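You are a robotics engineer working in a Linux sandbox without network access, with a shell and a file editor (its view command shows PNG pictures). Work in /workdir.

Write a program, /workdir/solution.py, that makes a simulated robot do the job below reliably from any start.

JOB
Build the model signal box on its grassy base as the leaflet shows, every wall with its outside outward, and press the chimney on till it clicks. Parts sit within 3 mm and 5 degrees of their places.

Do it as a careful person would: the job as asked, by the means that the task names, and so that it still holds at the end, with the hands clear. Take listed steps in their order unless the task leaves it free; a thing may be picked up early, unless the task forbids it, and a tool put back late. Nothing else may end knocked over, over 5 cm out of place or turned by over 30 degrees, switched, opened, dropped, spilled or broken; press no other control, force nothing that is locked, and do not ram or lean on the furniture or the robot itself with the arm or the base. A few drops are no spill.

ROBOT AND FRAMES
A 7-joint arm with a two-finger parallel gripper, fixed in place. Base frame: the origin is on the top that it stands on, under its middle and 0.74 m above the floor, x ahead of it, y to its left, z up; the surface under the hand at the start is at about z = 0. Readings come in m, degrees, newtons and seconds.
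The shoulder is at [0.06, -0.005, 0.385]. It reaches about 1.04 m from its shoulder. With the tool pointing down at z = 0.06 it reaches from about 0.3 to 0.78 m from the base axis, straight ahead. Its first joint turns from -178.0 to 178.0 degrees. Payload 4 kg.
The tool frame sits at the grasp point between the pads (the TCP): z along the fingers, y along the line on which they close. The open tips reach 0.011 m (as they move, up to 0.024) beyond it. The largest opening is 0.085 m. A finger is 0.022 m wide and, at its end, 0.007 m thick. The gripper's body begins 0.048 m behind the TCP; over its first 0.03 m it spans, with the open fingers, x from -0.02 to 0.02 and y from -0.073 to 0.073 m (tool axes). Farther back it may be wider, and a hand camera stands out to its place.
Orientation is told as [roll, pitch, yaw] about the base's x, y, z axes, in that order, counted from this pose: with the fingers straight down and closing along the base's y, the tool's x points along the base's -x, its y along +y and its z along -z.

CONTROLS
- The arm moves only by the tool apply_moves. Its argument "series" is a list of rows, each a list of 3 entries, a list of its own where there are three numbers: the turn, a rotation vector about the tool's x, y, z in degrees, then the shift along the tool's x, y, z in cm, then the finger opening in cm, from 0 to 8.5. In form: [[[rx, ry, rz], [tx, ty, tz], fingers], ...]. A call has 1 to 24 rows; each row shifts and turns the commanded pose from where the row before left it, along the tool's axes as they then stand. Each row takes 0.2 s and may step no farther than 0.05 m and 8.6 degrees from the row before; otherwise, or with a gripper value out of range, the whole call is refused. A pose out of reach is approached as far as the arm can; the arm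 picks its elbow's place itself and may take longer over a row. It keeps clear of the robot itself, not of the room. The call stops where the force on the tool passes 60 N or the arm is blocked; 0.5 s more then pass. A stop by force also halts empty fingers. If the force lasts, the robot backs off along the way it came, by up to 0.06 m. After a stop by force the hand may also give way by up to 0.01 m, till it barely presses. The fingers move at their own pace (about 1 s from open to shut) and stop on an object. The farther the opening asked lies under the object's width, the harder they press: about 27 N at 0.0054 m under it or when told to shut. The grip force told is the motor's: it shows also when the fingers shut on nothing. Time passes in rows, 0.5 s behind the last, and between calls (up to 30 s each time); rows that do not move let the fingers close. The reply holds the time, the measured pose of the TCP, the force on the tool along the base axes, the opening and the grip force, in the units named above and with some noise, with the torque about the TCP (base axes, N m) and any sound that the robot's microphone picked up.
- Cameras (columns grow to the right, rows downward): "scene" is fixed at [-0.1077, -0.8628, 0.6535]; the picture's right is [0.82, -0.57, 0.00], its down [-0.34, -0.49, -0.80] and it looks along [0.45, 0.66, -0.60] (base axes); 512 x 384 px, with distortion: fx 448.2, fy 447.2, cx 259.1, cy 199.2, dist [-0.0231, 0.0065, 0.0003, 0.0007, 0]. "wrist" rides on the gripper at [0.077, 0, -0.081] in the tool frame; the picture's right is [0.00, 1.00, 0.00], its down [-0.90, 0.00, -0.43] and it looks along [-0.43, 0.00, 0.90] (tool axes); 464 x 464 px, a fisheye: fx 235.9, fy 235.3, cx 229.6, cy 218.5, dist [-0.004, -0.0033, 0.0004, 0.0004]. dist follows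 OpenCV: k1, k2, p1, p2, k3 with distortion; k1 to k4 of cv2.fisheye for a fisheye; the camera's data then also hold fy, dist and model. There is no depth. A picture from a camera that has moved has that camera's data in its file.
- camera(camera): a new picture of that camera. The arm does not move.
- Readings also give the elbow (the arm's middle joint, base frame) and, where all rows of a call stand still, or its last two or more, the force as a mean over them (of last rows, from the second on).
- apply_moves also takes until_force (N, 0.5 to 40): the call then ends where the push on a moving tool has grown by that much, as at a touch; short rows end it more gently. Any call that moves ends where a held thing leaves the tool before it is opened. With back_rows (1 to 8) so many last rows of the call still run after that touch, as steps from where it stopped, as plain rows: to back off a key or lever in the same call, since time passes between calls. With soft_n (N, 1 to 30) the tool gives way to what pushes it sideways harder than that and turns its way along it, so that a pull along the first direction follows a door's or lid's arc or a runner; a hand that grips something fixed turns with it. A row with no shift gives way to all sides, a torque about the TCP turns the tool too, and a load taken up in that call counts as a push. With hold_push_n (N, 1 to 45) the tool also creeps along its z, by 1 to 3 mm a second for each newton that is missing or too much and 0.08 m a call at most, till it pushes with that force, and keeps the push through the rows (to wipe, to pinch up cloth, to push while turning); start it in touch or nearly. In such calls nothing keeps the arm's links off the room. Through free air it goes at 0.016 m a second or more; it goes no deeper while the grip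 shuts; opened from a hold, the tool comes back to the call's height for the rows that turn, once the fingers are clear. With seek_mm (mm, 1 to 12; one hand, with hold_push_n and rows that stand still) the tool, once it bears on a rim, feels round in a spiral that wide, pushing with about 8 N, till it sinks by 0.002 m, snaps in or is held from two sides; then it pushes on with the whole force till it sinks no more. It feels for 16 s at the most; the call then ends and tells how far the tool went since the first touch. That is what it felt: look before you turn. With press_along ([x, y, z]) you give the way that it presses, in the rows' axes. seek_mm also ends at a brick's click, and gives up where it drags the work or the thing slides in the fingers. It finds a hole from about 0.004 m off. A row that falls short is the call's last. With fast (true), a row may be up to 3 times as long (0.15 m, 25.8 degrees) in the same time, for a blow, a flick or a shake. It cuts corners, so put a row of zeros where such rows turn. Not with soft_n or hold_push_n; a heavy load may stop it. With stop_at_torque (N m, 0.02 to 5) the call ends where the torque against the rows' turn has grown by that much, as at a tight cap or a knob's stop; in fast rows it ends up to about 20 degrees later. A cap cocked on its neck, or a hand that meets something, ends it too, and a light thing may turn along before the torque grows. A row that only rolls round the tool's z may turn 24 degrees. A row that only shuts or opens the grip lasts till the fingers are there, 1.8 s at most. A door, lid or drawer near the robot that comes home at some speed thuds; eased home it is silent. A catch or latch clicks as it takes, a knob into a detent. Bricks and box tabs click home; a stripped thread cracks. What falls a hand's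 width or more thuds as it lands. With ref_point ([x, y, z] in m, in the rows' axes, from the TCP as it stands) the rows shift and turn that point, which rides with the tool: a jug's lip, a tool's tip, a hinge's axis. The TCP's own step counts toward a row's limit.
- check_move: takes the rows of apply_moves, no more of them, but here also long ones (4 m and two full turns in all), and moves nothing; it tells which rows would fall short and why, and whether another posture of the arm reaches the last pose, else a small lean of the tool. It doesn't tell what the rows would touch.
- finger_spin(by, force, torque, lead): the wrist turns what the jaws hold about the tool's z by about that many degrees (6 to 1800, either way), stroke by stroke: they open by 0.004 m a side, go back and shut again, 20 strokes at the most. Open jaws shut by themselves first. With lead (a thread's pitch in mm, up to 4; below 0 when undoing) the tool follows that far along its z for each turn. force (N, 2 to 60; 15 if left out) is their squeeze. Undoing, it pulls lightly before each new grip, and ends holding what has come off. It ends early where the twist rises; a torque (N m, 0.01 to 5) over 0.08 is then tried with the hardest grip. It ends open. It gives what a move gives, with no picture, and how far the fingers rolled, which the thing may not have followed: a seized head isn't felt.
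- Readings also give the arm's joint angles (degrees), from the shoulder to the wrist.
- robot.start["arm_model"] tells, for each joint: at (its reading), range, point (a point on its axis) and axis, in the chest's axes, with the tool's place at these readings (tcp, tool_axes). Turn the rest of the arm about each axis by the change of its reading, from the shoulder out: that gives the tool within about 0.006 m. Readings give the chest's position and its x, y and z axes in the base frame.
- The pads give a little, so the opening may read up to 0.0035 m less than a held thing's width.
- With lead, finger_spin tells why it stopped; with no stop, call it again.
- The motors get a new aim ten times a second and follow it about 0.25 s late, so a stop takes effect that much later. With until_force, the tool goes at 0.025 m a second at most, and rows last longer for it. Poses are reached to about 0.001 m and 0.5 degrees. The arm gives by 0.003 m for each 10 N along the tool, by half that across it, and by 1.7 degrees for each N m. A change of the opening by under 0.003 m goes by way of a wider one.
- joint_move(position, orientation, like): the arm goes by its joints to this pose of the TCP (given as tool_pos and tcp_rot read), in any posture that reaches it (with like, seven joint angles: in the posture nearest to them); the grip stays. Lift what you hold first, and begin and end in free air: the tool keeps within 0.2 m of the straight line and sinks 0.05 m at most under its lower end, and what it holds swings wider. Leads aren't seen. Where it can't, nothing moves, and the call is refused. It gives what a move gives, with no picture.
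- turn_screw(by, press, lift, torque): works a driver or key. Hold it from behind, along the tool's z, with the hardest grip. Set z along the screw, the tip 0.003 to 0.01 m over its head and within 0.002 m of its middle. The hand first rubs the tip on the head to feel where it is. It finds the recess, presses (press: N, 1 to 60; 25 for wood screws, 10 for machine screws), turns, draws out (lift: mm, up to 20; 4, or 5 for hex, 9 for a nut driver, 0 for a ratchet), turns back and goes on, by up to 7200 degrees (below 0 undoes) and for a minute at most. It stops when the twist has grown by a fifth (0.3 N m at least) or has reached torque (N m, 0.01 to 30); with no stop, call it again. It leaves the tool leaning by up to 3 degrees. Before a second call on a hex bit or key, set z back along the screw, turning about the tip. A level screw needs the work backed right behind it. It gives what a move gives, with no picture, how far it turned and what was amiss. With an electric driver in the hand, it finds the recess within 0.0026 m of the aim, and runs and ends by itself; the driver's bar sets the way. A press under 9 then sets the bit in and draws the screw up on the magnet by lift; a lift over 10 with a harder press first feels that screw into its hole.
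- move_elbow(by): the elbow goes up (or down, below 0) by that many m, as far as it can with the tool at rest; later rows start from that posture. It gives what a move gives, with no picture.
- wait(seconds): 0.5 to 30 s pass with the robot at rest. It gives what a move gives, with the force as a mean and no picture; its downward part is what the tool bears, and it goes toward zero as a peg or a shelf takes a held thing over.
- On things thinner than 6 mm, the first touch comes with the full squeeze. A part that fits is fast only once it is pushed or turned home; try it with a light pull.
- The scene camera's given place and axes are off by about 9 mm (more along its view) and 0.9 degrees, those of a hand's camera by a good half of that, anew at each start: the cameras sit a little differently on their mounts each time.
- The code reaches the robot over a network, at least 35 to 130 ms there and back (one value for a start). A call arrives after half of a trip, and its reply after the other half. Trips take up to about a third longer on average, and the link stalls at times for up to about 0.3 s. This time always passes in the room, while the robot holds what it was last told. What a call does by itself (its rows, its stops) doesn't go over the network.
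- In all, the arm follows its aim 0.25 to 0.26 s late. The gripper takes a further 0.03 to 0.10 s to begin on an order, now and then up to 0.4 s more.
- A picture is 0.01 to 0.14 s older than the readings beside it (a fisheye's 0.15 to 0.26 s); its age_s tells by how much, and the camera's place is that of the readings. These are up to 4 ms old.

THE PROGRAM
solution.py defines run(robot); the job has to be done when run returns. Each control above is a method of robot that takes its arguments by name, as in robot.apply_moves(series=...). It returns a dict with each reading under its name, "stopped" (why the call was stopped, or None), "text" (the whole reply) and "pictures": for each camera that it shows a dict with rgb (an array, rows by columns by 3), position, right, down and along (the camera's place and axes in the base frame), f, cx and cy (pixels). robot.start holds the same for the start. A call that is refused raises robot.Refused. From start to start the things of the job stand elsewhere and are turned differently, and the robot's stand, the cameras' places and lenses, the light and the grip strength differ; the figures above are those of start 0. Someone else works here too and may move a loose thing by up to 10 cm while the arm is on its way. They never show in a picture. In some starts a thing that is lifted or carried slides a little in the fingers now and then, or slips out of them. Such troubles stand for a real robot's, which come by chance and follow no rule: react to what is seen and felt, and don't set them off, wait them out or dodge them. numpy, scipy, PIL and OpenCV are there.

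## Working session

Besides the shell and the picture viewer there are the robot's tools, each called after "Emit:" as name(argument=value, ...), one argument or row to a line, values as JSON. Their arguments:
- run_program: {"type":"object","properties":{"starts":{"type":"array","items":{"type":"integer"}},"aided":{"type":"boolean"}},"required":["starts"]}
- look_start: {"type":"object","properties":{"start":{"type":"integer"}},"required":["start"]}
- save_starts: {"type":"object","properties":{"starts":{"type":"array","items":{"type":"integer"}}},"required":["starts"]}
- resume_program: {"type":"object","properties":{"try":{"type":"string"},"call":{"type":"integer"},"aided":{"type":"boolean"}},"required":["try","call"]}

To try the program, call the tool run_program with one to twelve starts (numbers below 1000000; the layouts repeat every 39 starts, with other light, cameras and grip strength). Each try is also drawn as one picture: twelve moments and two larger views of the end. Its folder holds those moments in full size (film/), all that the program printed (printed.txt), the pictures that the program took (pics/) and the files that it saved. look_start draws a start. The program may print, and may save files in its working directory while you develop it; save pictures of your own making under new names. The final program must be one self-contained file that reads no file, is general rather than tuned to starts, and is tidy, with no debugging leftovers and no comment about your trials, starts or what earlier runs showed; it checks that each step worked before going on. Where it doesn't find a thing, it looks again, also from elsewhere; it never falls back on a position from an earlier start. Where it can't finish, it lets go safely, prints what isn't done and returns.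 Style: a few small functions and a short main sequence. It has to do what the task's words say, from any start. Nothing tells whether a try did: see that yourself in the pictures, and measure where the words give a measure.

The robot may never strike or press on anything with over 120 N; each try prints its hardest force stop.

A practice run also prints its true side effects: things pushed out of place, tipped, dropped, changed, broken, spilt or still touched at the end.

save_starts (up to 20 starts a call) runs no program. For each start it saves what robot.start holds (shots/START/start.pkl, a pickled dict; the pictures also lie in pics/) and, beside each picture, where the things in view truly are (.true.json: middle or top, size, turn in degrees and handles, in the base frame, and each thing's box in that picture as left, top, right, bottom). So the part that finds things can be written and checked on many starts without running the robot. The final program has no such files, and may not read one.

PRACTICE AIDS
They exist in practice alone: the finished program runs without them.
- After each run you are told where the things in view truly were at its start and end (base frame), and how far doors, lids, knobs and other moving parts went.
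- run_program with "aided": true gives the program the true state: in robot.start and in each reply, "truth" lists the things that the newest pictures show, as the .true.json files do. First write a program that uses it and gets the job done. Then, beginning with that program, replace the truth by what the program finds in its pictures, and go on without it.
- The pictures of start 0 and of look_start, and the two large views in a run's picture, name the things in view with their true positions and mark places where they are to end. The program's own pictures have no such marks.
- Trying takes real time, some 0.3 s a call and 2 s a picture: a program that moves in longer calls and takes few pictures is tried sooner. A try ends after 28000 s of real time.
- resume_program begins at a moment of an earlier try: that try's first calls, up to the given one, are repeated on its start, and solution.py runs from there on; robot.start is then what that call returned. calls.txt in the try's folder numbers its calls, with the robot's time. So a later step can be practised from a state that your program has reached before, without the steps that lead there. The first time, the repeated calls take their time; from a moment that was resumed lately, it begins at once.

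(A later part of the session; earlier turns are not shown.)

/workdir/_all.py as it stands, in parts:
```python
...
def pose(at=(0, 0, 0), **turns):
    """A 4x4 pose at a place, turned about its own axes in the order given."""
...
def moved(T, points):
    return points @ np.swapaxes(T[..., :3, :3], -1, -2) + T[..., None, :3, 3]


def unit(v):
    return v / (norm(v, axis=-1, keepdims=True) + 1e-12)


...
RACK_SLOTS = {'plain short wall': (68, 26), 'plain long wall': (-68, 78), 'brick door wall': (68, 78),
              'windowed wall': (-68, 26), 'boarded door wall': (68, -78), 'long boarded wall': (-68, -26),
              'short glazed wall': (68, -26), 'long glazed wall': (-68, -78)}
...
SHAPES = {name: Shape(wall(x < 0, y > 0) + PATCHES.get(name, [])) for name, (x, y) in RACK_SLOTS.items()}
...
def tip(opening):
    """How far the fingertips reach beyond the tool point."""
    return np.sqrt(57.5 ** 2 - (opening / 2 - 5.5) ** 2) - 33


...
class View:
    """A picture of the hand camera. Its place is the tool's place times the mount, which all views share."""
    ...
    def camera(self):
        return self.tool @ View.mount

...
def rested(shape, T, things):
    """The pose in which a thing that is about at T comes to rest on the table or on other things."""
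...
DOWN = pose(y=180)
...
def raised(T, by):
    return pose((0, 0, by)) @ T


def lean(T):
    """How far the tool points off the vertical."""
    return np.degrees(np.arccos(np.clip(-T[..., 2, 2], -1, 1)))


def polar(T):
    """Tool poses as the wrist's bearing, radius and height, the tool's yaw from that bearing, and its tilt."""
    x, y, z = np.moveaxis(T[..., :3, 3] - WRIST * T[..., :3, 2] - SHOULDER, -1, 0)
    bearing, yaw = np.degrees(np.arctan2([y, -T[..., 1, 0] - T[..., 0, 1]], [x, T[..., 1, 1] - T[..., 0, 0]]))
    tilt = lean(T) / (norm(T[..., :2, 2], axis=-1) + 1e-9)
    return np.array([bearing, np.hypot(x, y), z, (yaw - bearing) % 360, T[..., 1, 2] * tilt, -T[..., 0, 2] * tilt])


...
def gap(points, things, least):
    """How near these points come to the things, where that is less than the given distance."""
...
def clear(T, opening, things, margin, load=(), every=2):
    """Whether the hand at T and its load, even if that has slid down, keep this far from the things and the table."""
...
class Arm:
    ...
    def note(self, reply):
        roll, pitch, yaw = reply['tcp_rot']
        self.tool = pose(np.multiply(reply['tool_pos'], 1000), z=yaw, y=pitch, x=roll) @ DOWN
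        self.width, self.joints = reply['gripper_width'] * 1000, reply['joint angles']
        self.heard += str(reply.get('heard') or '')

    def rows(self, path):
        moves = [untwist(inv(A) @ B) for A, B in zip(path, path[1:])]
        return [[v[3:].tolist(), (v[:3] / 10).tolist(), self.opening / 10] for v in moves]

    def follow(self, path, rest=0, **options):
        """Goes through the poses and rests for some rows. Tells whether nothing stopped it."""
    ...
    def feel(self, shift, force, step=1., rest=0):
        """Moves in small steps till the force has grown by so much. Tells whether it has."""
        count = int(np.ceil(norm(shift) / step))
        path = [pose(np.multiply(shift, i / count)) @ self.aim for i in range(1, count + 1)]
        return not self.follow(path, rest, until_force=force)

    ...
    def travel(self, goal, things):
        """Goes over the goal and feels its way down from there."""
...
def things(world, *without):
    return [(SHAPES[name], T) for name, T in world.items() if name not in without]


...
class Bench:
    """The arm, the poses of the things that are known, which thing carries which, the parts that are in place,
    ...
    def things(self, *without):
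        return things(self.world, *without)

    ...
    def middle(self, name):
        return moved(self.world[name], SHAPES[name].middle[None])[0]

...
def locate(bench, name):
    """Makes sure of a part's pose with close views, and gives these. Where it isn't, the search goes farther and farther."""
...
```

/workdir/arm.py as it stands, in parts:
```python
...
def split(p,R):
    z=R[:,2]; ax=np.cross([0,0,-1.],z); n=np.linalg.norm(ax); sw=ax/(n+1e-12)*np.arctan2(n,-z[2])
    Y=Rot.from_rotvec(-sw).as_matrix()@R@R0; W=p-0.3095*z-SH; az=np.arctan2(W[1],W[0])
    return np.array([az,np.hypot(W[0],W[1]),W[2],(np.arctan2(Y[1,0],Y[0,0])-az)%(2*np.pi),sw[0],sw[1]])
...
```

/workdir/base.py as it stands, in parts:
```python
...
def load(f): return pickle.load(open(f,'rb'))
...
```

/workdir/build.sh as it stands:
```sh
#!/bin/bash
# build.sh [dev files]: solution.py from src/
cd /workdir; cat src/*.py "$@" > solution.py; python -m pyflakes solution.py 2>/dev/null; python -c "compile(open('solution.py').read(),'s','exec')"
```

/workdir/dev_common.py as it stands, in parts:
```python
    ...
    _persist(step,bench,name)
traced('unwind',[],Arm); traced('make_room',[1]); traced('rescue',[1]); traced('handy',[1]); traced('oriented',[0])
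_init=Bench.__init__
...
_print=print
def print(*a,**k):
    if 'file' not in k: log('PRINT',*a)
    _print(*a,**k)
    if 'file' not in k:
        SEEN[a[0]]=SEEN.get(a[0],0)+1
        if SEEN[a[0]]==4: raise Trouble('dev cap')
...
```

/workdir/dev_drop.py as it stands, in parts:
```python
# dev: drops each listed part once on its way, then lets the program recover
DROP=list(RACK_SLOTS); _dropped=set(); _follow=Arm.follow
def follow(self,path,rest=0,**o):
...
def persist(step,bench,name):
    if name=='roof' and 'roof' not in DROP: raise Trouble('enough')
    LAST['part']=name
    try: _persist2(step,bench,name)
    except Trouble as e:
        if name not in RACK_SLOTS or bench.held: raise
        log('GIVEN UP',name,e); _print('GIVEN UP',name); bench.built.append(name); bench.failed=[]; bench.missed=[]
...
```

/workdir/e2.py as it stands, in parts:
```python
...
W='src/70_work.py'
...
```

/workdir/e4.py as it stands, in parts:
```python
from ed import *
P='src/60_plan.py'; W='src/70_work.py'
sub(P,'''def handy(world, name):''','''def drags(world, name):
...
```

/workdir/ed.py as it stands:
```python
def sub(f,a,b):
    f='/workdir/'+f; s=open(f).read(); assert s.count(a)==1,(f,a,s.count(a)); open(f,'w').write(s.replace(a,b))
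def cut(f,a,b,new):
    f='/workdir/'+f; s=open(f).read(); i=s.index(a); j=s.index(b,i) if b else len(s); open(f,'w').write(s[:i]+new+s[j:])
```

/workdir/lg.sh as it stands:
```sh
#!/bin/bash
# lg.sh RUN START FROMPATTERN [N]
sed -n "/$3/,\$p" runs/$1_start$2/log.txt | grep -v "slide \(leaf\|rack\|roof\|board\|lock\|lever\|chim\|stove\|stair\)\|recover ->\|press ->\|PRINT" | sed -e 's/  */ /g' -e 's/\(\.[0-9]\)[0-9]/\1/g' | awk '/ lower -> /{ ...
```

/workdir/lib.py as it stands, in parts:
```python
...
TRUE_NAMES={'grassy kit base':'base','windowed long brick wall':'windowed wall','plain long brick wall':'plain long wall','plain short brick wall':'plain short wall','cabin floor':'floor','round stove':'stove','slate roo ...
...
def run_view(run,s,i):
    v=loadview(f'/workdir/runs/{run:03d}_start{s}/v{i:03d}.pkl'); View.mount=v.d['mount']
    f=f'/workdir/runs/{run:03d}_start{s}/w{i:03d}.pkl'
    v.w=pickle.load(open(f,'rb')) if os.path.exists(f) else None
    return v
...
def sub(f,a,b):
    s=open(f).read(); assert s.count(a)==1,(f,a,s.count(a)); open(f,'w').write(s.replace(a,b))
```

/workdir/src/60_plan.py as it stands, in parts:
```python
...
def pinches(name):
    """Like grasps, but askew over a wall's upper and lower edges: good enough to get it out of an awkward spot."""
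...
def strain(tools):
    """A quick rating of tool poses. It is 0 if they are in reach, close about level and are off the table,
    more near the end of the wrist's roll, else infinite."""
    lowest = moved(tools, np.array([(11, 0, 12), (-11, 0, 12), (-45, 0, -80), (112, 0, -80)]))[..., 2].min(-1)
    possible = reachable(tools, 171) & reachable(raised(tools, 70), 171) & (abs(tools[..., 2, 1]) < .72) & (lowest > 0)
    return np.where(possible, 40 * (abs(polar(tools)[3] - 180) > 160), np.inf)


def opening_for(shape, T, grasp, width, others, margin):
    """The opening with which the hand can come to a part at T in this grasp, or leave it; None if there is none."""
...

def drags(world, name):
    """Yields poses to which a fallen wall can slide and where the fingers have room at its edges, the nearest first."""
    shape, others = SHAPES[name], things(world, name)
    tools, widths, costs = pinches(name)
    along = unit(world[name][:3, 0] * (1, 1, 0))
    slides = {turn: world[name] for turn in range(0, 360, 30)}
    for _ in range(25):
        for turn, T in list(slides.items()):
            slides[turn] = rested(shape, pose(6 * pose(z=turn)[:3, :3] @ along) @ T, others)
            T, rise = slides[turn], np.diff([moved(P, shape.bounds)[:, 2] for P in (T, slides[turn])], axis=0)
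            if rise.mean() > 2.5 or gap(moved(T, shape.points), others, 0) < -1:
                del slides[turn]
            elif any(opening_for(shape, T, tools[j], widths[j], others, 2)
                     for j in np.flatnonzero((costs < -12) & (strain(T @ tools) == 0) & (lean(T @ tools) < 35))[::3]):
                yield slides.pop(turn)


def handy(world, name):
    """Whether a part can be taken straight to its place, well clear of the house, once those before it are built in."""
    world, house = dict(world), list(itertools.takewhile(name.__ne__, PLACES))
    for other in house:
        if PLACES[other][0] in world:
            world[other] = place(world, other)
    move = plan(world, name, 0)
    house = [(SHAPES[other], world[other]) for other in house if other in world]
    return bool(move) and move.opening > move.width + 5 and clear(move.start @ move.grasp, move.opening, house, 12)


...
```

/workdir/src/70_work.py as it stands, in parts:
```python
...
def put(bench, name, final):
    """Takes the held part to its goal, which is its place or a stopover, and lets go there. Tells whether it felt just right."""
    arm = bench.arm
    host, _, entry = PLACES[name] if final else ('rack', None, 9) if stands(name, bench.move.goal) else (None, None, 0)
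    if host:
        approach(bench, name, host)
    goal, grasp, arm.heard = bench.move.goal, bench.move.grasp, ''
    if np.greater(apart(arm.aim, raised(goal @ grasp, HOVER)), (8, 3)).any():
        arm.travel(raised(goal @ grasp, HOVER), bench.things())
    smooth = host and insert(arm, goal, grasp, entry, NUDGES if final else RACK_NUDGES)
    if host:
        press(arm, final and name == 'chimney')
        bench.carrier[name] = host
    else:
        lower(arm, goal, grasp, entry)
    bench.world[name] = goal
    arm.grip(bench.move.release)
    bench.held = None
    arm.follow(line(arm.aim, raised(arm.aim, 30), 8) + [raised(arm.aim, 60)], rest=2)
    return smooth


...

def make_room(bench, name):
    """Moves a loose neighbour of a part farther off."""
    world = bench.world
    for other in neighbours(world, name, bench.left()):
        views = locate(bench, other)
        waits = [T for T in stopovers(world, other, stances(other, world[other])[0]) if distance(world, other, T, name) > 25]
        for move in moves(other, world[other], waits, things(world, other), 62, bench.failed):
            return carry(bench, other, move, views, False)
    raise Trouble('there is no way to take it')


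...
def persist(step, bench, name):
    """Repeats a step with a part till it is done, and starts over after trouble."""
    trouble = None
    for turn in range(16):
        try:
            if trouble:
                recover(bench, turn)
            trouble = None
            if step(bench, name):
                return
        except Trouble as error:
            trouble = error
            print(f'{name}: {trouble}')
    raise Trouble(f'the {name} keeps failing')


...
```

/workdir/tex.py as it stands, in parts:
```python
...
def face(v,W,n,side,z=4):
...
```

```bash
cd /workdir && cat > dev_resume.py <<'EOF'


def resumed(robot,run,start,view):
    d=pickle.load(open(f'/workdir/runs/{run:03d}_start{start}/v{view:03d}.pkl','rb'))
    r=dict(robot.wait(seconds=.5)); r['pictures']=robot.camera(camera='wrist')['pictures']
    class R:
        start=r
        def __getattr__(self,k): return getattr(robot,k)
    b=Bench(R()); View.mount=d['mount']; b.world,b.built,b.carrier=d['world'],d['built'],d['carrier']
    return b
def true(b,n):
    for t in b.arm.robot.camera(camera='wrist').get('truth') or []:
        if t['name'].startswith(n): return t['centre'],t.get('tilt'),t.get('yaw')
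EOF
cat > dev_x.py <<'EOF'


def _run(robot):
    b=resumed(robot,26,38,78); arm=b.arm; n='plain long wall'
    for shift,force in ((0,-30,0),3),((0,-30,0),5),((0,30,0),2),((-15,0,0),3):
        locate(b,n); T=b.world[n]; c=b.middle(n); _print('before',true(b,'plain long'),true(b,'slotted'))
        yaw=np.degrees(np.arctan2(T[1,0],T[0,0]))
        tool=min((pose(c+(0,0,2.5),z=yaw+t)@DOWN@pose((0,0,-tip(30))) for t in (90,-90)),key=lambda P:abs(polar(P)[3]-160))
        arm.opening=30; arm.travel(raised(tool,20),b.things()); arm.feel((0,0,-30),2,2); z0=arm.tool[2,3]
        path=[arm.aim]+[pose(np.multiply(shift,i/12))@arm.aim for i in range(13)]
        r=robot.apply_moves(series=arm.rows(path),hold_push_n=force); arm.note(r); arm.aim=arm.tool
        _print(round(z0-tool[2,3],1),r['ft_force'],r['tool_pos'],str(r['stopped'])[:100],r['text'][-200:].split('\n')[-1])
        arm.feel((0,0,40),10,10)
    _print('after',true(b,'plain long'),true(b,'slotted'))
EOF
./build.sh dev_common.py dev_resume.py dev_x.py
```

```text
(no output)
```

Emit:
resume_program(
  try="026_start38",
  call=513,
  aided=true,
)

```text
start 38: the program ran to its end; ended at 1041 s after 69 calls; force stops 0; side effects: none; picture: runs/027_start38/film.png
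truly, at the start (base frame, m): grassy kit base middle [0.3, -0.132, 0.04], turned -86.0 degrees; windowed long brick wall middle [0.311, 0.236, 0.034], turned -90.0 degrees; plain long brick wall middle [0.363, 0.236, 0.034], turned -90.0 degrees; plain short brick wall middle [0.311, 0.1, 0.034], turned -90.0 degrees; brick door wall middle [0.363, 0.1, 0.034], turned -90.0 degrees; long glazed wall middle [0.207, 0.236, 0.031], turned -90.0 degrees; long boarded wall middle [0.259, 0.236, 0.031], turned -90.0 degrees; boarded door wall middle [0.207, 0.1, 0.031], turned -90.0 degrees; short glazed wall middle [0.259, 0.1, 0.031], turned -90.0 degrees; locking frame middle [0.143, -0.538, 0.019], turned -159.0 degrees; cabin floor middle [0.252, -0.384, 0.041], turned -90.0 degrees; lever frame middle [0.222, -0.544, 0.02], turned 143.0 degrees; round stove middle [0.315, -0.6, 0.018], turned -103.0 degrees; slate roof middle [0.393, -0.388, 0.03], turned -90.0 degrees; brick staircase middle [0.074, -0.377, 0.031], turned 129.0 degrees; brick chimney middle [0.443, -0.507, 0.024], turned -166.0 degrees
truly, at the end (base frame, m): grassy kit base middle [0.3, -0.132, 0.04], turned -86.0 degrees; windowed long brick wall middle [0.307, 0.237, 0.034], turned -91.0 degrees; plain long brick wall middle [0.412, 0.084, 0.003], turned -91.0 degrees; plain short brick wall middle [0.333, 0.047, 0.011], turned -124.0 degrees; brick door wall middle [0.305, 0.087, 0.037], turned 87.0 degrees; long glazed wall middle [0.203, 0.238, 0.031], turned -91.0 degrees; long boarded wall middle [0.255, 0.237, 0.031], turned -91.0 degrees; boarded door wall middle [0.197, 0.102, 0.03], turned -91.0 degrees; short glazed wall middle [0.249, 0.102, 0.03], turned -91.0 degrees; locking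 frame middle [0.302, -0.169, 0.031], turned -86.0 degrees; cabin floor middle [0.252, -0.384, 0.041], turned -90.0 degrees; lever frame middle [0.222, -0.544, 0.02], turned 143.0 degrees; round stove middle [0.315, -0.6, 0.018], turned -103.0 degrees; slate roof middle [0.393, -0.388, 0.03], turned -90.0 degrees; brick staircase middle [0.306, -0.054, 0.049], turned -86.0 degrees; brick chimney middle [0.443, -0.507, 0.024], turned -166.0 degrees
before ([0.418, 0.121, 0.003], 90, -90.0) None
-0.4 [0.6, -0.5, -0.7] [0.418, 0.0925, 0.0285] None chest axes: [[1.0, 0.0, 0.0], [0.0, 1.0, 0.0], [0.0, 0.0, 1.0]]
before ([0.418, 0.092, 0.003], 90, -90.0) None
-0.3 [0.7, -0.2, 5.7] [0.4198, 0.0605, 0.0285] None chest axes: [[1.0, 0.0, 0.0001], [0.0, 1.0, 0.0], [-0.0001, 0.0, 1.0]]
before ([0.419, 0.061, 0.003], 90, -90.0) None
-0.2 [0.4, -0.6, 1.4] [0.4188, 0.092, 0.0283] None chest axes: [[1.0, 0.0, 0.0], [0.0, 1.0, 0.0], [0.0, 0.0, 1.0]]
before ([0.419, 0.084, 0.003], 90, -91.0) None
-0.5 [1.8, 0.2, 2.1] [0.4053, 0.0835, 0.0283] None chest axes: [[1.0, 0.0, 0.0], [0.0, 1.0, 0.0], [0.0, 0.0, 1.0]]
after ([0.412, 0.084, 0.003], 90, -91.0) None
```

```bash
cd /workdir; cat > e5.py <<'EOF'
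from ed import *
P='src/60_plan.py'; W='src/70_work.py'
cut(P,'def drags(','def handy(','''def slides(world, name):
    """Yields poses to which a fallen wall can slide and where the fingers have room at its edges, the nearest first."""
    shape, others, (tools, widths, costs) = SHAPES[name], things(world, name), pinches(name)
    along, deepest = unit(world[name][:3, 0] * (1, 1, 0)), gap(moved(world[name], shape.points), others, 0) - 1.5
    ways = dict.fromkeys(range(0, 360, 30), world[name])
    for step in range(20):
        for turn, before in list(ways.items()):
            T = ways[turn] = rested(shape, pose(8 * pose(z=turn)[:3, :3] @ along) @ before, others)
            holds = np.flatnonzero((costs < -12) & (strain(T @ tools) == 0) & (lean(T @ tools) < 45))[::3] if step else ()
            if (T - before)[2] @ (*shape.middle, 1) > 3 or gap(moved(T, shape.points), others, 0) < deepest:
                del ways[turn]
            elif any(opening_for(shape, T, tools[j], widths[j], others, 2) for j in holds):
                yield ways.pop(turn)


def drags(world, name):
    """Yields where a fallen wall can slide to, each time with a way for the shut fingers that press on its middle."""
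    middle = SHAPES[name].middle[None]
    for goal in slides(world, name) if abs(world[name][2, 1]) > .75 else ():
        start, end = moved(np.array([world[name], goal]), middle)[:, 0] + (0, 0, 10)
        points = np.linspace(start, (*end[:2], start[2]), int(norm(end - start) / 2.5))
        for pitch, yaw in itertools.product((0, 20, -20, 40, -40), range(0, 360, 30)):
            path = np.array([pose(point, z=yaw) @ DOWN @ pose(y=pitch) @ pose((0, 0, -tip(0))) for point in points])
            if not strain(path).any() and all(clear(T, 0, things(world, name), 2) for T in [raised(path[0], 40), *path[::4]]):
                yield goal, path
                break


''')
sub(W,'''def make_room(bench, name):
    """Moves a loose neighbour of a part farther off."""
    world = bench.world
''','''def drag(bench, name, goal, path):
    """Slides a fallen wall along, with the fingertips on its face."""
    arm, arm.opening = bench.arm, 0
    bench.failed.append(path[0])
    arm.travel(raised(path[0], 10), bench.things())
    if arm.feel((0, 0, -25), 2, 2):
        arm.follow(list(raised(path, arm.aim[2, 3] - path[0][2, 3])), hold_push_n=3.5, press_along=(-path[0][2, :3]).tolist())
        bench.world[name] = goal
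    arm.feel((0, 0, 40), 10, 10, rest=2)


def make_room(bench, name):
    """Gives the fingers room at a part: drags it away if it is a wall, or else moves a loose neighbour farther off."""
    world, tries = bench.world, len(bench.failed)
    for goal, path in itertools.islice(drags(world, name), tries // 2, 3) if name in RACK_SLOTS else ():
        return drag(bench, name, goal, path)
''')
sub(W,'''    arm, arm.opening = bench.arm, 0
    bench.failed.append(path[0])
''','''    arm = bench.arm
    arm.opening = 0
    bench.failed.append(path[0])
''')
sub(W,"    for turn in range(16):","    for turn in range(24):")
EOF
python e5.py; sed -i "s/traced('rescue',\[1\]);/traced('rescue',[1]); traced('drag',[1,2]);/" dev_common.py; cat > t.py <<'EOF'
from lib import *
for a in sys.argv[1:]:
    r,s,i,n=a.split(':'); v=run_view(int(r),int(s),int(i)+1); W=v.d['world']; n=[k for k in SHAPES if k.startswith(n)][0]; t=time.time(); c=SHAPES[n].middle[None]
    print(a,moved(W[n],c)[0],[((moved(T,c)-moved(W[n],c))[0].round(),round(np.degrees(np.arccos(abs(T[2,1])))),round(lean(p[0]))) for T,p in itertools.islice(drags(W,n),3)],round(time.time()-t))
EOF
python t.py 26:15:86:plain\ long 26:22:199:long\ glazed 26:30:91:plain\ long 26:38:77:plain\ long 26:32:160:windowed 26:32:142:windowed 25:15:44:windowed 26:22:190:long\ glazed
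```

```text
26:15:86:plain long [423.75 154.55  12.67] [(array([-16.,  -2.,   3.]), 21, 0), (array([-13.,  -9.,   2.]), 21, 0), (array([ -7., -15.,   1.]), 17, 0)] 1
26:22:199:long glazed [323.55 193.54  14.12] [(array([  1., -16.,  -0.]), 6, 0), (array([  9., -13.,   1.]), 7, 0), (array([14., -7.,  1.]), 9, 0)] 1
26:30:91:plain long [404.75  19.55  17.85] [(array([-14.,  -8.,   3.]), 22, 0), (array([  8., -14.,   5.]), 25, 0), (array([14.,  8., -2.]), 15, 0)] 0
26:38:77:plain long [405.79 110.72   6.29] [(array([-24.,  -0.,   4.]), 16, 0), (array([-28.,  16.,   6.]), 17, 0), (array([-28., -16.,   6.]), 16, 0)] 4
26:32:160:windowed [365.   118.09  14.98] [(array([ -0., -16.,   3.]), 0, 0), (array([ 8., 14.,  1.]), 21, 0), (array([-8., 14.,  3.]), 2, 0)] 1
26:32:142:windowed [329.3  118.26  14.86] [(array([ -0., -16.,   0.]), 14, 0), (array([  8., -14.,   0.]), 7, 0), (array([14., -8., -1.]), 7, 0)] 0
25:15:44:windowed [286.76 434.25  18.08] [(array([-8., 14.,  4.]), 7, 0), (array([ -8., -14.,  -1.]), 0, 0), (array([20., 35., -0.]), 6, 0)] 6
26:22:190:long glazed [338.27 193.45  14.32] [(array([16.,  1.,  4.]), 6, 0), (array([-9., 13.,  1.]), 7, 0), (array([-14.,   7.,   1.]), 6, 0)] 1
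```

```bash
cd /workdir && python - <<'EOF'
from ed import *
sub('src/60_plan.py',"(T - before)[2] @ (*shape.middle, 1) > 3","(T - before)[2] @ (*shape.middle, 1) > 1")
EOF
python t.py 26:15:86:plain\ long 26:22:199:long\ glazed 26:30:91:plain\ long 26:38:77:plain\ long 26:32:160:windowed 26:32:142:windowed 25:15:44:windowed 26:22:190:long\ glazed; python test_plan.py 17 20 24 34 7 25 2>&1 | cut -c1-300
```

```text
26:15:86:plain long [423.75 154.55  12.67] [(array([ -7., -15.,   1.]), 17, 0), (array([  9., -13., -10.]), 0, 0), (array([ 15.,  -7., -10.]), 0, 0)] 1
26:22:199:long glazed [323.55 193.54  14.12] [(array([13.,  9.,  2.]), 7, 0), (array([-9., 13., -2.]), 3, 0), (array([-20., -13.,  -6.]), 0, 0)] 1
26:30:91:plain long [404.75  19.55  17.85] [(array([14.,  8., -2.]), 15, 0), (array([ 8., 14., -3.]), 15, 0), (array([ 0., 16., -3.]), 14, 0)] 0
26:38:77:plain long [405.79 110.72   6.29] [(array([   0., -104.,   -0.]), 3, 0)] 7
26:32:160:windowed [365.   118.09  14.98] [] 0
26:32:142:windowed [329.3  118.26  14.86] [(array([ -0., -16.,   0.]), 14, 0), (array([  8., -14.,   0.]), 7, 0), (array([14., -8., -1.]), 7, 0)] 0
25:15:44:windowed [286.76 434.25  18.08] [(array([ -8., -14.,  -1.]), 0, 0), (array([-0., 56., -2.]), 13, 0)] 3
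26:22:190:long glazed [338.27 193.45  14.32] [(array([-16.,  -1.,  -3.]), 2, 0), (array([-13.,  -9.,  -3.]), 3, 0), (array([ -7., 120.,  -0.]), 14, 0)] 3
17: plain short  6/6 o12/12 4s; windowed wal 24/24 o12/12; !!lever frame: no grasp long glazed  24/24 o12/12;  27
20: stove 0/0 o12/12 9s; boarded door* 24/24 o9/9 12s;  25
24: stove* 0/0 o12/12 23s; stove* 33/60 o12/12 8s; stove 0/0 o12/7 6s; boarded door* 24/24 o12/12 15s;  54
34: locking fram* 0/0 o12/12; locking fram* 42/48 o12/12; boarded door 30/30 o12/12; short glazed 24/24 o12/12;  7
7: stove* 48/42 o12/12 7s; stove 0/0 o12/12 5s; boarded door 24/24 o12/12;  16
25: boarded door 48/48 o12/12; chimney* 60/30 o7/12;  7
```

```bash
cd /workdir && python - <<'EOF'
from ed import *
sub('src/60_plan.py',"(T - before)[2] @ (*shape.middle, 1) > 1","(T - world[name])[2] @ (*shape.middle, 1) > 2")
EOF
python t.py 26:15:86:plain\ long 26:22:199:long\ glazed 26:30:91:plain\ long 26:38:77:plain\ long 26:32:160:windowed 26:32:142:windowed 25:15:44:windowed 26:22:190:long\ glazed; ./lg.sh 026 32 "SABOTAGE plain long" 50 | grep -v "oriented\|check_round\|slide base\|slide floor\|plan .* None\|judged" | cut -c1-170;  ./lg.sh 026 30 "SABOTAGE brick" 50 | grep -v "oriented\|check_round\|slide base\|slide floor\|plan .* None\|judged" | cut -c1-170
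```

```text
26:15:86:plain long [423.75 154.55  12.67] [(array([-13.,  -9.,   2.]), 21, 0), (array([ -7., -15.,   1.]), 17, 0), (array([  9., -13., -10.]), 0, 0)] 1
26:22:199:long glazed [323.55 193.54  14.12] [(array([  1., -16.,  -0.]), 6, 0), (array([  9., -13.,   1.]), 7, 0), (array([14., -7.,  1.]), 9, 0)] 0
26:30:91:plain long [404.75  19.55  17.85] [(array([14.,  8., -2.]), 15, 0), (array([ 8., 14., -3.]), 15, 0), (array([ 0., 16., -3.]), 14, 0)] 0
26:38:77:plain long [405.79 110.72   6.29] [(array([   0., -104.,   -0.]), 3, 0)] 7
26:32:160:windowed [365.   118.09  14.98] [(array([40., -0., -8.]), 8, 0)] 1
26:32:142:windowed [329.3  118.26  14.86] [(array([ -0., -16.,   0.]), 14, 0), (array([  8., -14.,   0.]), 7, 0), (array([14., -8., -1.]), 7, 0)] 0
25:15:44:windowed [286.76 434.25  18.08] [(array([ -8., -14.,  -1.]), 0, 0), (array([20., 35., -0.]), 6, 0), (array([ 28., -48.,  -1.]), 0, 0)] 7
26:22:190:long glazed [338.27 193.45  14.32] [(array([-9., 13.,  1.]), 7, 0), (array([-14.,   7.,   1.]), 6, 0), (array([-16.,  -1.,  -3.]), 2, 0)] 1
[335 v60] SABOTAGE plain long wall [404. -63. 162.]
[336 v60] put plain long wall True TROUBLE it has slipped
[362 v68] search plain long wall -> S(c3.1 e0.5 [ 419.4 -31.9 11.5 -15.4 -106.2 112.0])
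[370 v70] settle plain long wall -> S(c3.1 e0.5 [ 419.4 -30.8 11.5 -15.3 -106.3 112.1])
[370 v70] plan plain long wall 2 -> Move(grasp [ 8.0 -18.6 28. 6.5 -124.1 -124.1] w56.0 o63.0 r68.0 lean 6/6 goal [ 286. 424.2 2.5 -29.5 110.4 -110.4 ])
[379 v71] pick plain long wall -> None
[381 v71] STOPPED stopped in row 13: the held thing left the tool; the commanded pose is now the measured one
[381 v71] put plain long wall False TROUBLE it has slipped
[409 v79] settle plain long wall -> S(c-2.9 e0.0 [323.7 401.8 0. 0. 0. 136.1])
[409 v79] search plain long wall -> S(c3.0 e0.6 [411.2 213.9 11.7 -90.3 -1.5 15.3])
[416 v81] settle plain long wall -> S(c3.2 e0.5 [411.0 215.4 11.7 -90.3 -1.6 15.4])
[416 v81] plan plain long wall 1 -> Move(grasp [ 7.3 -10. 28. 39.4 -102.8 -102.8 ] w56.0 o68.0 r68.0 lean 33/48 goal [311.6 78.1 67. 69.2 -69.3 69.2])
[424 v82] pick plain long wall -> None
11.1 10.8 11.2 11.3 11.0 11.1 11.0 11.1 11.1 [526 v83] put plain long wall False TROUBLE it does not go in
[546 v89] redirected plain long wall -> Move(grasp [ 7.6 -13.7 28. 39.4 -102.7 -102.7] w56.0 o68.0 r68.0 lean 33/48 goal [312.4 78.0 67. 69.3 -69.2 69.3])
11.3 11.1 11.2 11.3 11.3 11.1 11.1 11.2 11.2 [612 v90] put plain long wall False TROUBLE it does not go in
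[612 v90] recover TROUBLE it does not go in
[632 v96] redirected plain long wall -> Move(grasp [ 7.6 -13.7 28. 39.4 -102.7 -102.7] w56.0 o68.0 r68.0 lean 33/48 goal [312.5 78.3 67. 69.3 -69.2 69.3])
15.0 14.8 14.9 15.0 14.9 6.0 [682 v97] put plain long wall False -> False
[690 v99] plan plain long wall 0 -> Move(grasp [ 8.3 0. 51.2 -171.1 -0. 55.6] w5.0 o17.0 r17.0 lean 54/36 goal [ 335.1 -207.8 18. 0. 0. 88.1])
[694 v100] settle_wall plain long wall -> S(c2.7 e0.7 [310.3 78.6 66.6 70.0 -68.6 69.6])
[701 v100] pick plain long wall -> None
-0.2 [719 v101] put plain long wall True -> True
[720 v102] fit_snugly plain long wall -> S(c3.0 e0.7 [ 336.1 -208.3 18.0 -0.0 -0.0 87.9])
[720 v102] seated plain long wall -> True
[720 v102] ===== 3 build_in staircase time 1174.1 cpu 339
[724 v103] settle staircase -> S(c1.5 e0.7 [310.7 -94.4 20.0 -0.8 -1.9 -91.6 ])
[724 v103] fit_snugly staircase -> S(c0.6 e0.4 [310.4 -95.5 18.0 0.3 -0.3 -92.5])
[724 v103] plan staircase 0 -> Move(grasp [ 10. 0. 46.8 180. 0. 0. ] w22 o34 r34 lean 2/0 goal [309.5 -94.3 18. -0. -0. -91.9])
[655 v121] SABOTAGE brick door wall [419. 129. 161.]
[656 v121] put brick door wall True TROUBLE it has slipped
[684 v129] search brick door wall -> S(c3.4 e0.7 [411.8 92.1 2.6 67.9 71.3 71.3])
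[691 v131] settle brick door wall -> S(c3.4 e0.7 [468.0 94.7 2.6 70.5 -67.2 -67.2 ])
[691 v131] plan brick door wall 1 -> Move(grasp [ 16.1 17.7 28. -48.3 -94.8 94.8] w56.0 o68.0 r68.0 lean 54/36 goal [362.7 207.5 44. -69.2 -69.2 -69.2])
[701 v132] pick brick door wall -> None
0.4 [720 v133] put brick door wall False -> True
[727 v135] plan brick door wall 0 -> Move(grasp [ 8.3 0. 58.2 -0. -144. -0. ] w5.0 o12.0 r17.0 lean 54/36 goal [ 363.6 -216.3 18. 0. 0. -2.2])
[731 v136] settle_wall brick door wall -> S(c2.7 e0.6 [363.6 209.7 44. -68.4 -69.7 -68.3])
[737 v136] pick brick door wall -> None
64.0 64.1 64.0 64.0 64.1 64.0 64.1 64.2 63.9 61.9 63.9 [818 v137] put brick door wall True TROUBLE it does not go in
[838 v143] redirected brick door wall -> Move(grasp [ 8.2 0. 57.9 -0. -144.1 -0. ] w5.0 o12.0 r17.0 lean 54/36 goal [310.8 101.1 6. 0. 0. -89.6])
7.5 12.4 7.4 [870 v144] put brick door wall False -> False
[876 v146] plan brick door wall 0 -> Move(grasp [ -0. 0. 52.4 0. 180. 0. ] w5.0 o17.0 r17.0 lean 1/0 goal [ 364.2 -216.0 18. 0. 0. -2.2])
[880 v147] settle_wall brick door wall -> S(c2.7 e0.7 [311. 136.4 5.7 0.1 -0.1 -89.7])
[880 v147] pick brick door wall TROUBLE it is not where it was
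[907 v155] plan brick door wall 0 -> Move(grasp [ -0. 0. 52.4 180. 0. 0. ] w5.0 o17.0 r17.0 lean 1/0 goal [ 364.2 -216.0 18. 0. 0. -2.2])
[912 v156] settle_wall brick door wall -> S(c2.8 e0.7 [311.2 136.5 6.0 0.6 -0.5 -89.7 ])
[919 v156] pick brick door wall -> None
4.4 [937 v157] put brick door wall True -> False
[945 v159] fit_snugly brick door wall -> S(c2.5 e0.8 [ 363.5 -215.7 18.1 1.2 0. -2.3])
[945 v159] ===== 5 build_in windowed wall time 1643.0 cpu 550
[950 v160] plan windowed wall 0 -> Move(grasp [ -0. 0. 52.4 0. 180. 0. ] w5.0 o17.0 r17.0 lean 1/0 goal [ 324.1 -149.9 18. -0. -0. -92.3])
[954 v161] settle_wall windowed wall -> S(c3.1 e0.6 [311.6 239.4 6.0 0.5 -0.5 -89.7])
[959 v161] pick windowed wall -> None
[961 v161] HEARD thud
[961 v161] SABOTAGE windowed wall [380. 82. 162.]
[962 v161] put windowed wall True TROUBLE it has slipped
[988 v169] search windowed wall -> S(c3.6 e0.6 [309.9 147.8 17.4 69.3 69.1 69.1])
[996 v171] settle windowed wall -> S(c3.4 e0.6 [307.4 147.6 17.4 69.4 69.0 69.0])
```

```bash
cd /workdir && cat > track.py <<'EOF'
from lib import *
r,s,n=sys.argv[1].split(':'); n=[k for k in [*SHAPES,'slotted wall board'] if k.startswith(n)][0]; p=None
for f in sorted(glob.glob(f'runs/{int(r):03d}_start{s}/v*.pkl')):
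    d=load(f)
    for t in d['truth'] or []:
        q=(t['centre'],t.get('tilt'),t.get('yaw'))
        if TRUE_NAMES.get(t['name'],t['name'])==n and q!=p: print(f[-7:-4],q,end='; '); p=q
print()
EOF
python track.py 26:32:stair; python track.py 26:15:stair; for s in 22 30 38; do python track.py 26:$s:stair; done
```

```text
000 ([0.093, -0.461, 0.031], 0, 119.0); 012 ([0.308, -0.095, 0.127], 1, -92.0); 013 ([0.31, -0.095, 0.049], 0, -92.0); 105 ([0.309, -0.094, 0.131], 2, -92.0); 106 ([0.31, -0.095, 0.049], 0, -92.0); 
000 ([0.382, -0.193, 0.037], 0, -156.0); 012 ([0.33, 0.144, 0.13], 0, -95.0); 013 ([0.331, 0.143, 0.049], 0, -94.0); 072 ([0.33, 0.143, 0.13], 1, -95.0); 073 ([0.331, 0.143, 0.049], 0, -94.0); 158 ([0.331, 0.144, 0.049], 0, -94.0); 
000 ([0.072, -0.508, 0.031], 0, -24.0); 012 ([0.301, -0.005, 0.132], 0, -86.0); 013 ([0.303, -0.006, 0.049], 0, -86.0); 035 ([0.303, -0.006, 0.132], 1, -86.0); 036 ([0.303, -0.005, 0.049], 0, -86.0); 103 ([0.303, -0.004, 0.049], 0, -86.0); 169 ([0.303, -0.005, 0.049], 0, -86.0); 
000 ([0.031, -0.548, 0.031], 0, -46.0); 022 ([0.381, -0.039, 0.134], 0, -92.0); 023 ([0.383, -0.04, 0.049], 0, -92.0); 074 ([0.3, 0.44, 0.031], 0, 30.0); 118 ([0.383, -0.04, 0.135], 0, -92.0); 119 ([0.383, -0.039, 0.049], 0, -92.0); 
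000 ([0.074, -0.377, 0.031], 0, 129.0); 012 ([0.305, -0.055, 0.131], 0, -86.0); 013 ([0.306, -0.055, 0.049], 0, -86.0); 039 ([0.305, -0.057, 0.131], 1, -85.0); 040 ([0.306, -0.055, 0.049], 0, -86.0); 
```

```bash
cd /workdir && sed -i 's/^DROP=list(RACK_SLOTS);/DROP=list(PLACES);/; s/if name not in RACK_SLOTS or bench.held: raise/if name in ("floor","roof") or bench.held or step is not build_in: raise/' dev_drop.py && sed -i 's/^    LAST\[.part.\]=name$/    LAST["part"]=name if step is build_in else None/' dev_drop.py && ./build.sh dev_common.py dev_drop.py
```

```text
(no output)
```

Emit:
run_program(
  starts=[54,61,69,77],
  aided=true,
)

```text
start 54: the program ran to its end; ended at 4530 s after 2593 calls; force stops 0; side effects: none; picture: runs/028_start54/film.png
truly, at the start (base frame, m): grassy kit base middle [0.313, 0.068, 0.04], turned -94.0 degrees; windowed long brick wall middle [0.311, 0.436, 0.034], turned -90.0 degrees; plain long brick wall middle [0.363, 0.436, 0.034], turned -90.0 degrees; plain short brick wall middle [0.311, 0.3, 0.034], turned -90.0 degrees; brick door wall middle [0.363, 0.3, 0.034], turned -90.0 degrees; long glazed wall middle [0.207, 0.436, 0.031], turned -90.0 degrees; long boarded wall middle [0.259, 0.436, 0.031], turned -90.0 degrees; boarded door wall middle [0.207, 0.3, 0.031], turned -90.0 degrees; short glazed wall middle [0.259, 0.3, 0.031], turned -90.0 degrees; locking frame middle [0.124, -0.29, 0.016], turned 121.0 degrees; cabin floor middle [0.273, -0.179, 0.041], turned -95.0 degrees; lever frame middle [0.229, -0.348, 0.019], turned -45.0 degrees; round stove middle [0.397, -0.337, 0.024], turned -24.0 degrees; slate roof middle [0.504, -0.229, 0.024], turned -91.0 degrees; brick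 staircase middle [0.382, -0.193, 0.037], turned -156.0 degrees; brick chimney middle [0.446, -0.072, 0.018], turned -89.0 degrees
truly, at the end (base frame, m): grassy kit base middle [0.308, 0.069, 0.04], turned -97.0 degrees; windowed long brick wall middle [0.262, 0.038, 0.046], turned -97.0 degrees; plain long brick wall middle [0.345, 0.028, 0.046], turned 83.0 degrees; brick door wall middle [0.296, -0.031, 0.046], turned -7.0 degrees; long glazed wall middle [0.262, 0.038, 0.105], turned -97.0 degrees; long boarded wall middle [0.346, 0.028, 0.105], turned 83.0 degrees; short glazed wall middle [0.296, -0.032, 0.105], turned -7.0 degrees; cabin floor middle [0.304, 0.033, 0.102], turned -97.0 degrees; slate roof middle [0.302, 0.032, 0.148], turned -97.0 degrees; brick staircase middle [0.329, 0.143, 0.049], turned -97.0 degrees; brick chimney middle [0.452, 0.062, 0.008], turned -6.0 degrees; signal box leaflet middle [0.57, 0.08, 0.133], turned -90.0 degrees; fittings board middle [0.3, -0.215, 0.007], turned -90.0 degrees
plain long wall: the fingers missed it
plain long wall: the fingers missed it
chimney: it does not go in
chimney: it does not go in
chimney: it does not go in
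chimney: it does not go in
Stopped: dev cap
Not in place: chimney

start 61: the program ran to its end; ended at 6752 s after 3613 calls; force stops 0; side effects: none; picture: runs/028_start61/film.png
truly, at the start (base frame, m): grassy kit base middle [0.297, -0.083, 0.04], turned -86.0 degrees; windowed long brick wall middle [0.301, 0.266, 0.034], turned -87.0 degrees; plain long brick wall middle [0.352, 0.269, 0.034], turned -87.0 degrees; plain short brick wall middle [0.308, 0.13, 0.034], turned -87.0 degrees; brick door wall middle [0.36, 0.133, 0.034], turned -87.0 degrees; long glazed wall middle [0.197, 0.261, 0.031], turned -87.0 degrees; long boarded wall middle [0.249, 0.263, 0.031], turned -87.0 degrees; boarded door wall middle [0.204, 0.125, 0.031], turned -87.0 degrees; short glazed wall middle [0.256, 0.128, 0.031], turned -87.0 degrees; locking frame middle [0.151, -0.244, 0.019], turned -92.0 degrees; cabin floor middle [0.265, -0.415, 0.038], turned 66.0 degrees; lever frame middle [0.307, -0.573, 0.014], turned 64.0 degrees; round stove middle [0.432, -0.481, 0.024], turned 77.0 degrees; slate roof middle [0.469, -0.364, 0.029], turned -175.0 degrees; brick staircase middle [0.072, -0.508, 0.031], turned -24.0 degrees; brick chimney middle [0.574, -0.495, 0.018], turned -48.0 degrees
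truly, at the end (base frame, m): grassy kit base middle [0.244, -0.081, 0.04], turned -88.0 degrees; windowed long brick wall middle [0.204, -0.119, 0.046], turned -88.0 degrees; plain long brick wall middle [0.37, 0.208, 0.009], turned -178.0 degrees; brick door wall middle [0.247, -0.182, 0.046], turned 2.0 degrees; long glazed wall middle [0.204, -0.12, 0.105], turned -88.0 degrees; long boarded wall middle [0.288, -0.117, 0.105], turned 92.0 degrees; short glazed wall middle [0.248, -0.183, 0.105], turned 2.0 degrees; cabin floor middle [0.246, -0.118, 0.102], turned -88.0 degrees; round stove middle [0.265, -0.155, 0.098], turned -82.0 degrees; slate roof middle [0.247, -0.118, 0.148], turned -88.0 degrees; brick staircase middle [0.26, -0.223, 0.032], turned -179.0 degrees; brick chimney middle [0.28, -0.159, 0.167], turned 2.0 degrees; fittings board middle [0.301, -0.37, 0.007], turned -89.0 degrees; signal box leaflet middle [0.535, 0.057, 0.133], turned -90.0 degrees
base: the views of it disagree
staircase: it is nowhere to be seen
staircase: it is nowhere to be seen
staircase: it is nowhere to be seen
staircase: it is nowhere to be seen
GIVEN UP staircase
locking frame: there is no clear way
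plain long wall: the fingers missed it
plain long wall: the fingers missed it
plain long wall: the fingers missed it
plain long wall: the fingers missed it
GIVEN UP plain long wall
floor: the fingers met something
lever frame: there is no clear way
boarded door wall: it does not go in
long boarded wall: the fingers met something
short glazed wall: the fingers met something
short glazed wall: the fingers met something
short glazed wall: the fingers met something
long glazed wall: the fingers met something
long glazed wall: the fingers met something
roof: the floor is not as it was

start 69: the program ran to its end; ended at 3330 s after 1726 calls; force stops 0; side effects: none; picture: runs/028_start69/film.png
truly, at the start (base frame, m): grassy kit base middle [0.311, -0.106, 0.04], turned -92.0 degrees; windowed long brick wall middle [0.311, 0.236, 0.034], turned -90.0 degrees; plain long brick wall middle [0.363, 0.236, 0.034], turned -90.0 degrees; plain short brick wall middle [0.311, 0.1, 0.034], turned -90.0 degrees; brick door wall middle [0.363, 0.1, 0.034], turned -90.0 degrees; long glazed wall middle [0.207, 0.236, 0.031], turned -90.0 degrees; long boarded wall middle [0.259, 0.236, 0.031], turned -90.0 degrees; boarded door wall middle [0.207, 0.1, 0.031], turned -90.0 degrees; short glazed wall middle [0.259, 0.1, 0.031], turned -90.0 degrees; locking frame middle [0.091, -0.366, 0.013], turned -76.0 degrees; cabin floor middle [0.247, -0.395, 0.041], turned 85.0 degrees; lever frame middle [0.239, -0.626, 0.014], turned -32.0 degrees; round stove middle [0.456, -0.558, 0.018], turned -118.0 degrees; slate roof middle [0.393, -0.375, 0.03], turned -90.0 degrees; brick staircase middle [0.031, -0.548, 0.031], turned -46.0 degrees; brick chimney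 middle [0.259, -0.559, 0.018], turned 65.0 degrees
truly, at the end (base frame, m): grassy kit base middle [0.311, -0.106, 0.04], turned -92.0 degrees; windowed long brick wall middle [0.268, -0.14, 0.046], turned -92.0 degrees; plain long brick wall middle [0.352, -0.144, 0.046], turned 88.0 degrees; plain short brick wall middle [0.312, -0.077, 0.046], turned 177.0 degrees; brick door wall middle [0.307, -0.208, 0.046], turned -2.0 degrees; long glazed wall middle [0.268, -0.14, 0.105], turned -92.0 degrees; long boarded wall middle [0.352, -0.144, 0.105], turned 88.0 degrees; boarded door wall middle [0.312, -0.077, 0.105], turned 178.0 degrees; short glazed wall middle [0.308, -0.208, 0.105], turned -3.0 degrees; cabin floor middle [0.31, -0.142, 0.102], turned -92.0 degrees; slate roof middle [0.311, -0.143, 0.148], turned -92.0 degrees; brick staircase middle [0.326, -0.03, 0.049], turned -92.0 degrees; brick chimney middle [0.58, 0.16, 0.018], turned 90.0 degrees; signal box leaflet middle [0.57, -0.12, 0.133], turned -90.0 degrees; slotted wall board middle [0.286, 0.18, 0.008], turned -90.0 degrees
chimney: there is no clear way
chimney: there is no clear way
chimney: there is no clear way
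chimney: there is no clear way
GIVEN UP chimney

start 77: the program ran to its end; ended at 3745 s after 2046 calls; force stops 0; side effects: none; picture: runs/028_start77/film.png
truly, at the start (base frame, m): grassy kit base middle [0.3, -0.132, 0.04], turned -86.0 degrees; windowed long brick wall middle [0.311, 0.236, 0.034], turned -90.0 degrees; plain long brick wall middle [0.363, 0.236, 0.034], turned -90.0 degrees; plain short brick wall middle [0.311, 0.1, 0.034], turned -90.0 degrees; brick door wall middle [0.363, 0.1, 0.034], turned -90.0 degrees; long glazed wall middle [0.207, 0.236, 0.031], turned -90.0 degrees; long boarded wall middle [0.259, 0.236, 0.031], turned -90.0 degrees; boarded door wall middle [0.207, 0.1, 0.031], turned -90.0 degrees; short glazed wall middle [0.259, 0.1, 0.031], turned -90.0 degrees; locking frame middle [0.143, -0.538, 0.019], turned -159.0 degrees; cabin floor middle [0.252, -0.384, 0.041], turned -90.0 degrees; lever frame middle [0.222, -0.544, 0.02], turned 143.0 degrees; round stove middle [0.315, -0.6, 0.018], turned -103.0 degrees; slate roof middle [0.393, -0.388, 0.03], turned -90.0 degrees; brick staircase middle [0.074, -0.377, 0.031], turned 129.0 degrees; brick chimney middle [0.443, -0.507, 0.024], turned -166.0 degrees
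truly, at the end (base frame, m): grassy kit base middle [0.219, -0.108, 0.04], turned -95.0 degrees; windowed long brick wall middle [0.174, -0.141, 0.046], turned -95.0 degrees; plain long brick wall middle [0.257, -0.148, 0.046], turned 85.0 degrees; brick door wall middle [0.21, -0.209, 0.046], turned -5.0 degrees; short glazed wall middle [0.21, -0.21, 0.105], turned -5.0 degrees; cabin floor middle [0.216, -0.144, 0.102], turned -95.0 degrees; slate roof middle [0.216, -0.145, 0.148], turned -95.0 degrees; brick staircase middle [0.237, -0.032, 0.049], turned -95.0 degrees; brick chimney middle [0.244, -0.19, 0.167], turned -95.0 degrees; fittings board middle [0.3, -0.429, 0.007], turned -90.0 degrees; signal box leaflet middle [0.548, -0.038, 0.133], turned -89.0 degrees
base: the views of it disagree
short glazed wall: it does not go in
short glazed wall: it does not go in
long glazed wall: it does not go in
```

```bash
cd /workdir; F='oriented\|slide base\|slide floor\|plan .* None\|judged'; ./lg.sh 028 54 "build_in chimney" 70 | grep -v "$F" | cut -c1-170 | head -42; echo; ./lg.sh 028 69 "build_in chimney" 40 | grep -v "$F" | cut -c1-170 | head -20
```

```text
[1839 v298] ===== 14 build_in chimney time 3569.7 cpu 1096
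[1843 v299] settle chimney -> S(c2.2 e0.5 [ 446.0 -72.0 0. 0. -0. -178.3])
[1843 v299] plan chimney 0 -> Move(grasp [ 3.6 0. 29.8 0. 180. 0. ] w16 o28 r28 lean 0/0 goal [332.6 -13.3 149.0 -0.2 0.0 173.0])
[1851 v300] pick chimney -> None
[1853 v300] HEARD thud
[1853 v300] SABOTAGE chimney [371. -30. 208.]
[1854 v300] put chimney True TROUBLE it has slipped
[1874 v306] search chimney -> S(c2.6 e0.7 [413.7 13.5 6.9 11.0 87.2 -11.4])
[1881 v308] settle chimney -> S(c2.8 e0.7 [414.7 12.9 6.9 117.5 -14.1 122.1])
[1881 v308] plan chimney 2 -> Move(grasp [ 20.6 0. 14.4 0. -84. 0. ] w16 o28 r28 lean 8/6 goal [ 340. -422.5 8. 69.2 -69.2 69.2])
[1895 v309] pick chimney -> None
-0.1 [1909 v309] put chimney False -> None
[1913 v310] settle chimney -> S(c3.0 e0.5 [ 339.5 -422.6 6.9 66.6 68.2 -69.2])
[1913 v310] plan chimney 1 -> Move(grasp [ 19.7 0. 31.3 -0. -126. -0. ] w16 o28 r28 lean 34/54 goal [ 220. -480. 0. 0. 0. 90.])
[1922 v311] pick chimney -> None
-0.0 [1937 v311] put chimney False -> None
[1941 v312] settle chimney -> S(c2.9 e0.5 [ 220.4 -479.9 0. -0. -0. -91.3])
[1941 v312] plan chimney 0 -> Move(grasp [ -0. 0. 29.8 180. 0. 0. ] w16 o28 r28 lean 0/0 goal [332.6 -13.3 149.0 -0.0 -0.1 -6.9])
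[1950 v313] pick chimney -> None
8.3 1.6 8.4 8.3 8.6 8.4 8.5 8.4 8.7 8.7 8.7 8.6 [2101 v314] put chimney True TROUBLE it does not go in
[2121 v320] redirected chimney -> Move(grasp [ -0.1 -0. 29.5 -180. -0. -0.3] w16 o28 r28 lean 0/0 goal [ 540. -200. 0. 0. 0. 0.])
1.8 [2137 v320] put chimney False -> None
[2145 v322] settle chimney -> S(c2.8 e0.5 [ 540.9 -200.2 0. -0. 0. 179.6])
[2145 v322] plan chimney 0 -> Move(grasp [ -0. 0. 26.9 0. 180. 0. ] w16 o28 r28 lean 0/0 goal [333.2 -13.2 149.0 -0.2 0.0 173.4])
[2154 v323] pick chimney -> None
6.9 6.8 7.0 7.0 6.8 6.9 7.0 7.1 6.9 7.1 6.7 7.0 [2252 v324] put chimney True TROUBLE it does not go in
[2272 v330] redirected chimney -> Move(grasp [ 0.0 0. 26.6 -0. -179.9 -0. ] w16 o28 r28 lean 0/0 goal [ 540. -200. 0. 0. 0. 0.])
1.9 [2289 v330] put chimney False -> None
[2296 v332] settle chimney -> S(c3.0 e0.6 [ 540.6 -199.3 0. -0. 0. -91.5])
[2296 v332] plan chimney 0 -> Move(grasp [ -0. 0. 29.8 180. 0. 0. ] w16 o28 r28 lean 0/0 goal [334.2 -13.2 149.0 -0.0 -0.1 -6.2])
[2308 v333] pick chimney -> None
7.0 -0.1 6.6 6.7 6.6 6.8 7.0 6.8 6.7 6.8 6.8 6.8 [2427 v334] put chimney True TROUBLE it does not go in
[2447 v340] redirected chimney -> Move(grasp [ -0.3 -0. 29.3 180. 0. -0.1] w16 o28 r28 lean 0/0 goal [ 540. -200. 0. 0. 0. 0.])
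3.6 [2458 v340] put chimney False -> None
[2466 v342] settle chimney -> S(c2.5 e0.5 [ 539.7 -200.5 0. -0. 0. -89.4])
[2466 v342] plan chimney 0 -> Move(grasp [ 8.7 0. 29.3 -179.0 -0. 18.8] w16 o23 r28 lean 12/12 goal [334.4 -13.3 149.0 -0.0 -0.1 -6.2])
[2475 v343] pick chimney -> None
6.9 -0.4 6.9 6.9 7.0 7.0 6.8 6.9 6.8 6.9 6.9 6.8 [2589 v344] put chimney True TROUBLE it does not go in
[2591 v344] HEARD thud
[2592 v344] ===== end time 4530.2 cpu 1131

[1565 v253] ===== 14 build_in chimney time 3070.2 cpu 936
[1569 v254] settle chimney -> S(c2.0 e0.5 [ 258.5 -558.2 -0. 0. 0. -109.2])
[1569 v254] plan chimney 0 -> Move(grasp [ -0. 0. 35.6 180. 0. 0. ] w16 o28 r28 lean 0/0 goal [ 341.2 -185.8 149.0 -0.0 0.0 -92.2])
[1580 v255] pick chimney -> None
[1582 v255] HEARD thud
[1582 v255] SABOTAGE chimney [ 352. -326. 209.]
[1583 v255] put chimney True TROUBLE it has slipped
[1603 v261] search chimney -> S(c2.2 e0.8 [ 350. -390.7 12.9 74.8 54.8 57.0])
[1611 v263] settle chimney -> S(c2.5 e0.6 [ 349.6 -391.1 12.9 115.7 -17.2 120.2])
[1611 v263] plan chimney 1 -> Move(grasp [ 21.8 0. 27.5 -0. -132. -0. ] w16 o28 r28 lean 40/48 goal [580. 160. 0. 0. 0. 180.])
[1619 v264] pick chimney -> None
0.6 [1632 v264] put chimney False -> None
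[1636 v265] settle chimney -> S(c2.4 e0.3 [580.3 159.9 0. -0. -0. 179.8 ])
[1640 v266] settle chimney -> S(c2.3 e0.5 [580.5 159.8 0. 0. 0. 89.8])
[1640 v266] plan chimney 0 -> Move(grasp [ -0. 0. 26.9 180. 0. 0. ] w16 o28 r28 lean 0/0 goal [ 341.2 -185.8 149.0 -0.0 0.0 -2.2])
[1640 v266] pick chimney TROUBLE there is no clear way
[1669 v274] settle chimney -> S(c2.5 e0.6 [ 580.4 160.3 0. 0. 0. -179.0])
[1669 v274] plan chimney 0 -> Move(grasp [ -0. 0. 26.9 0. 180. 0. ] w16 o23 r28 lean 0/0 goal [ 341.2 -185.8 149.0 0.0 0.0 177.7])
[1669 v274] pick chimney TROUBLE there is no clear way
[1697 v282] settle chimney -> S(c2.5 e0.5 [580.9 160.2 0. 0. -0. 2.1])
```

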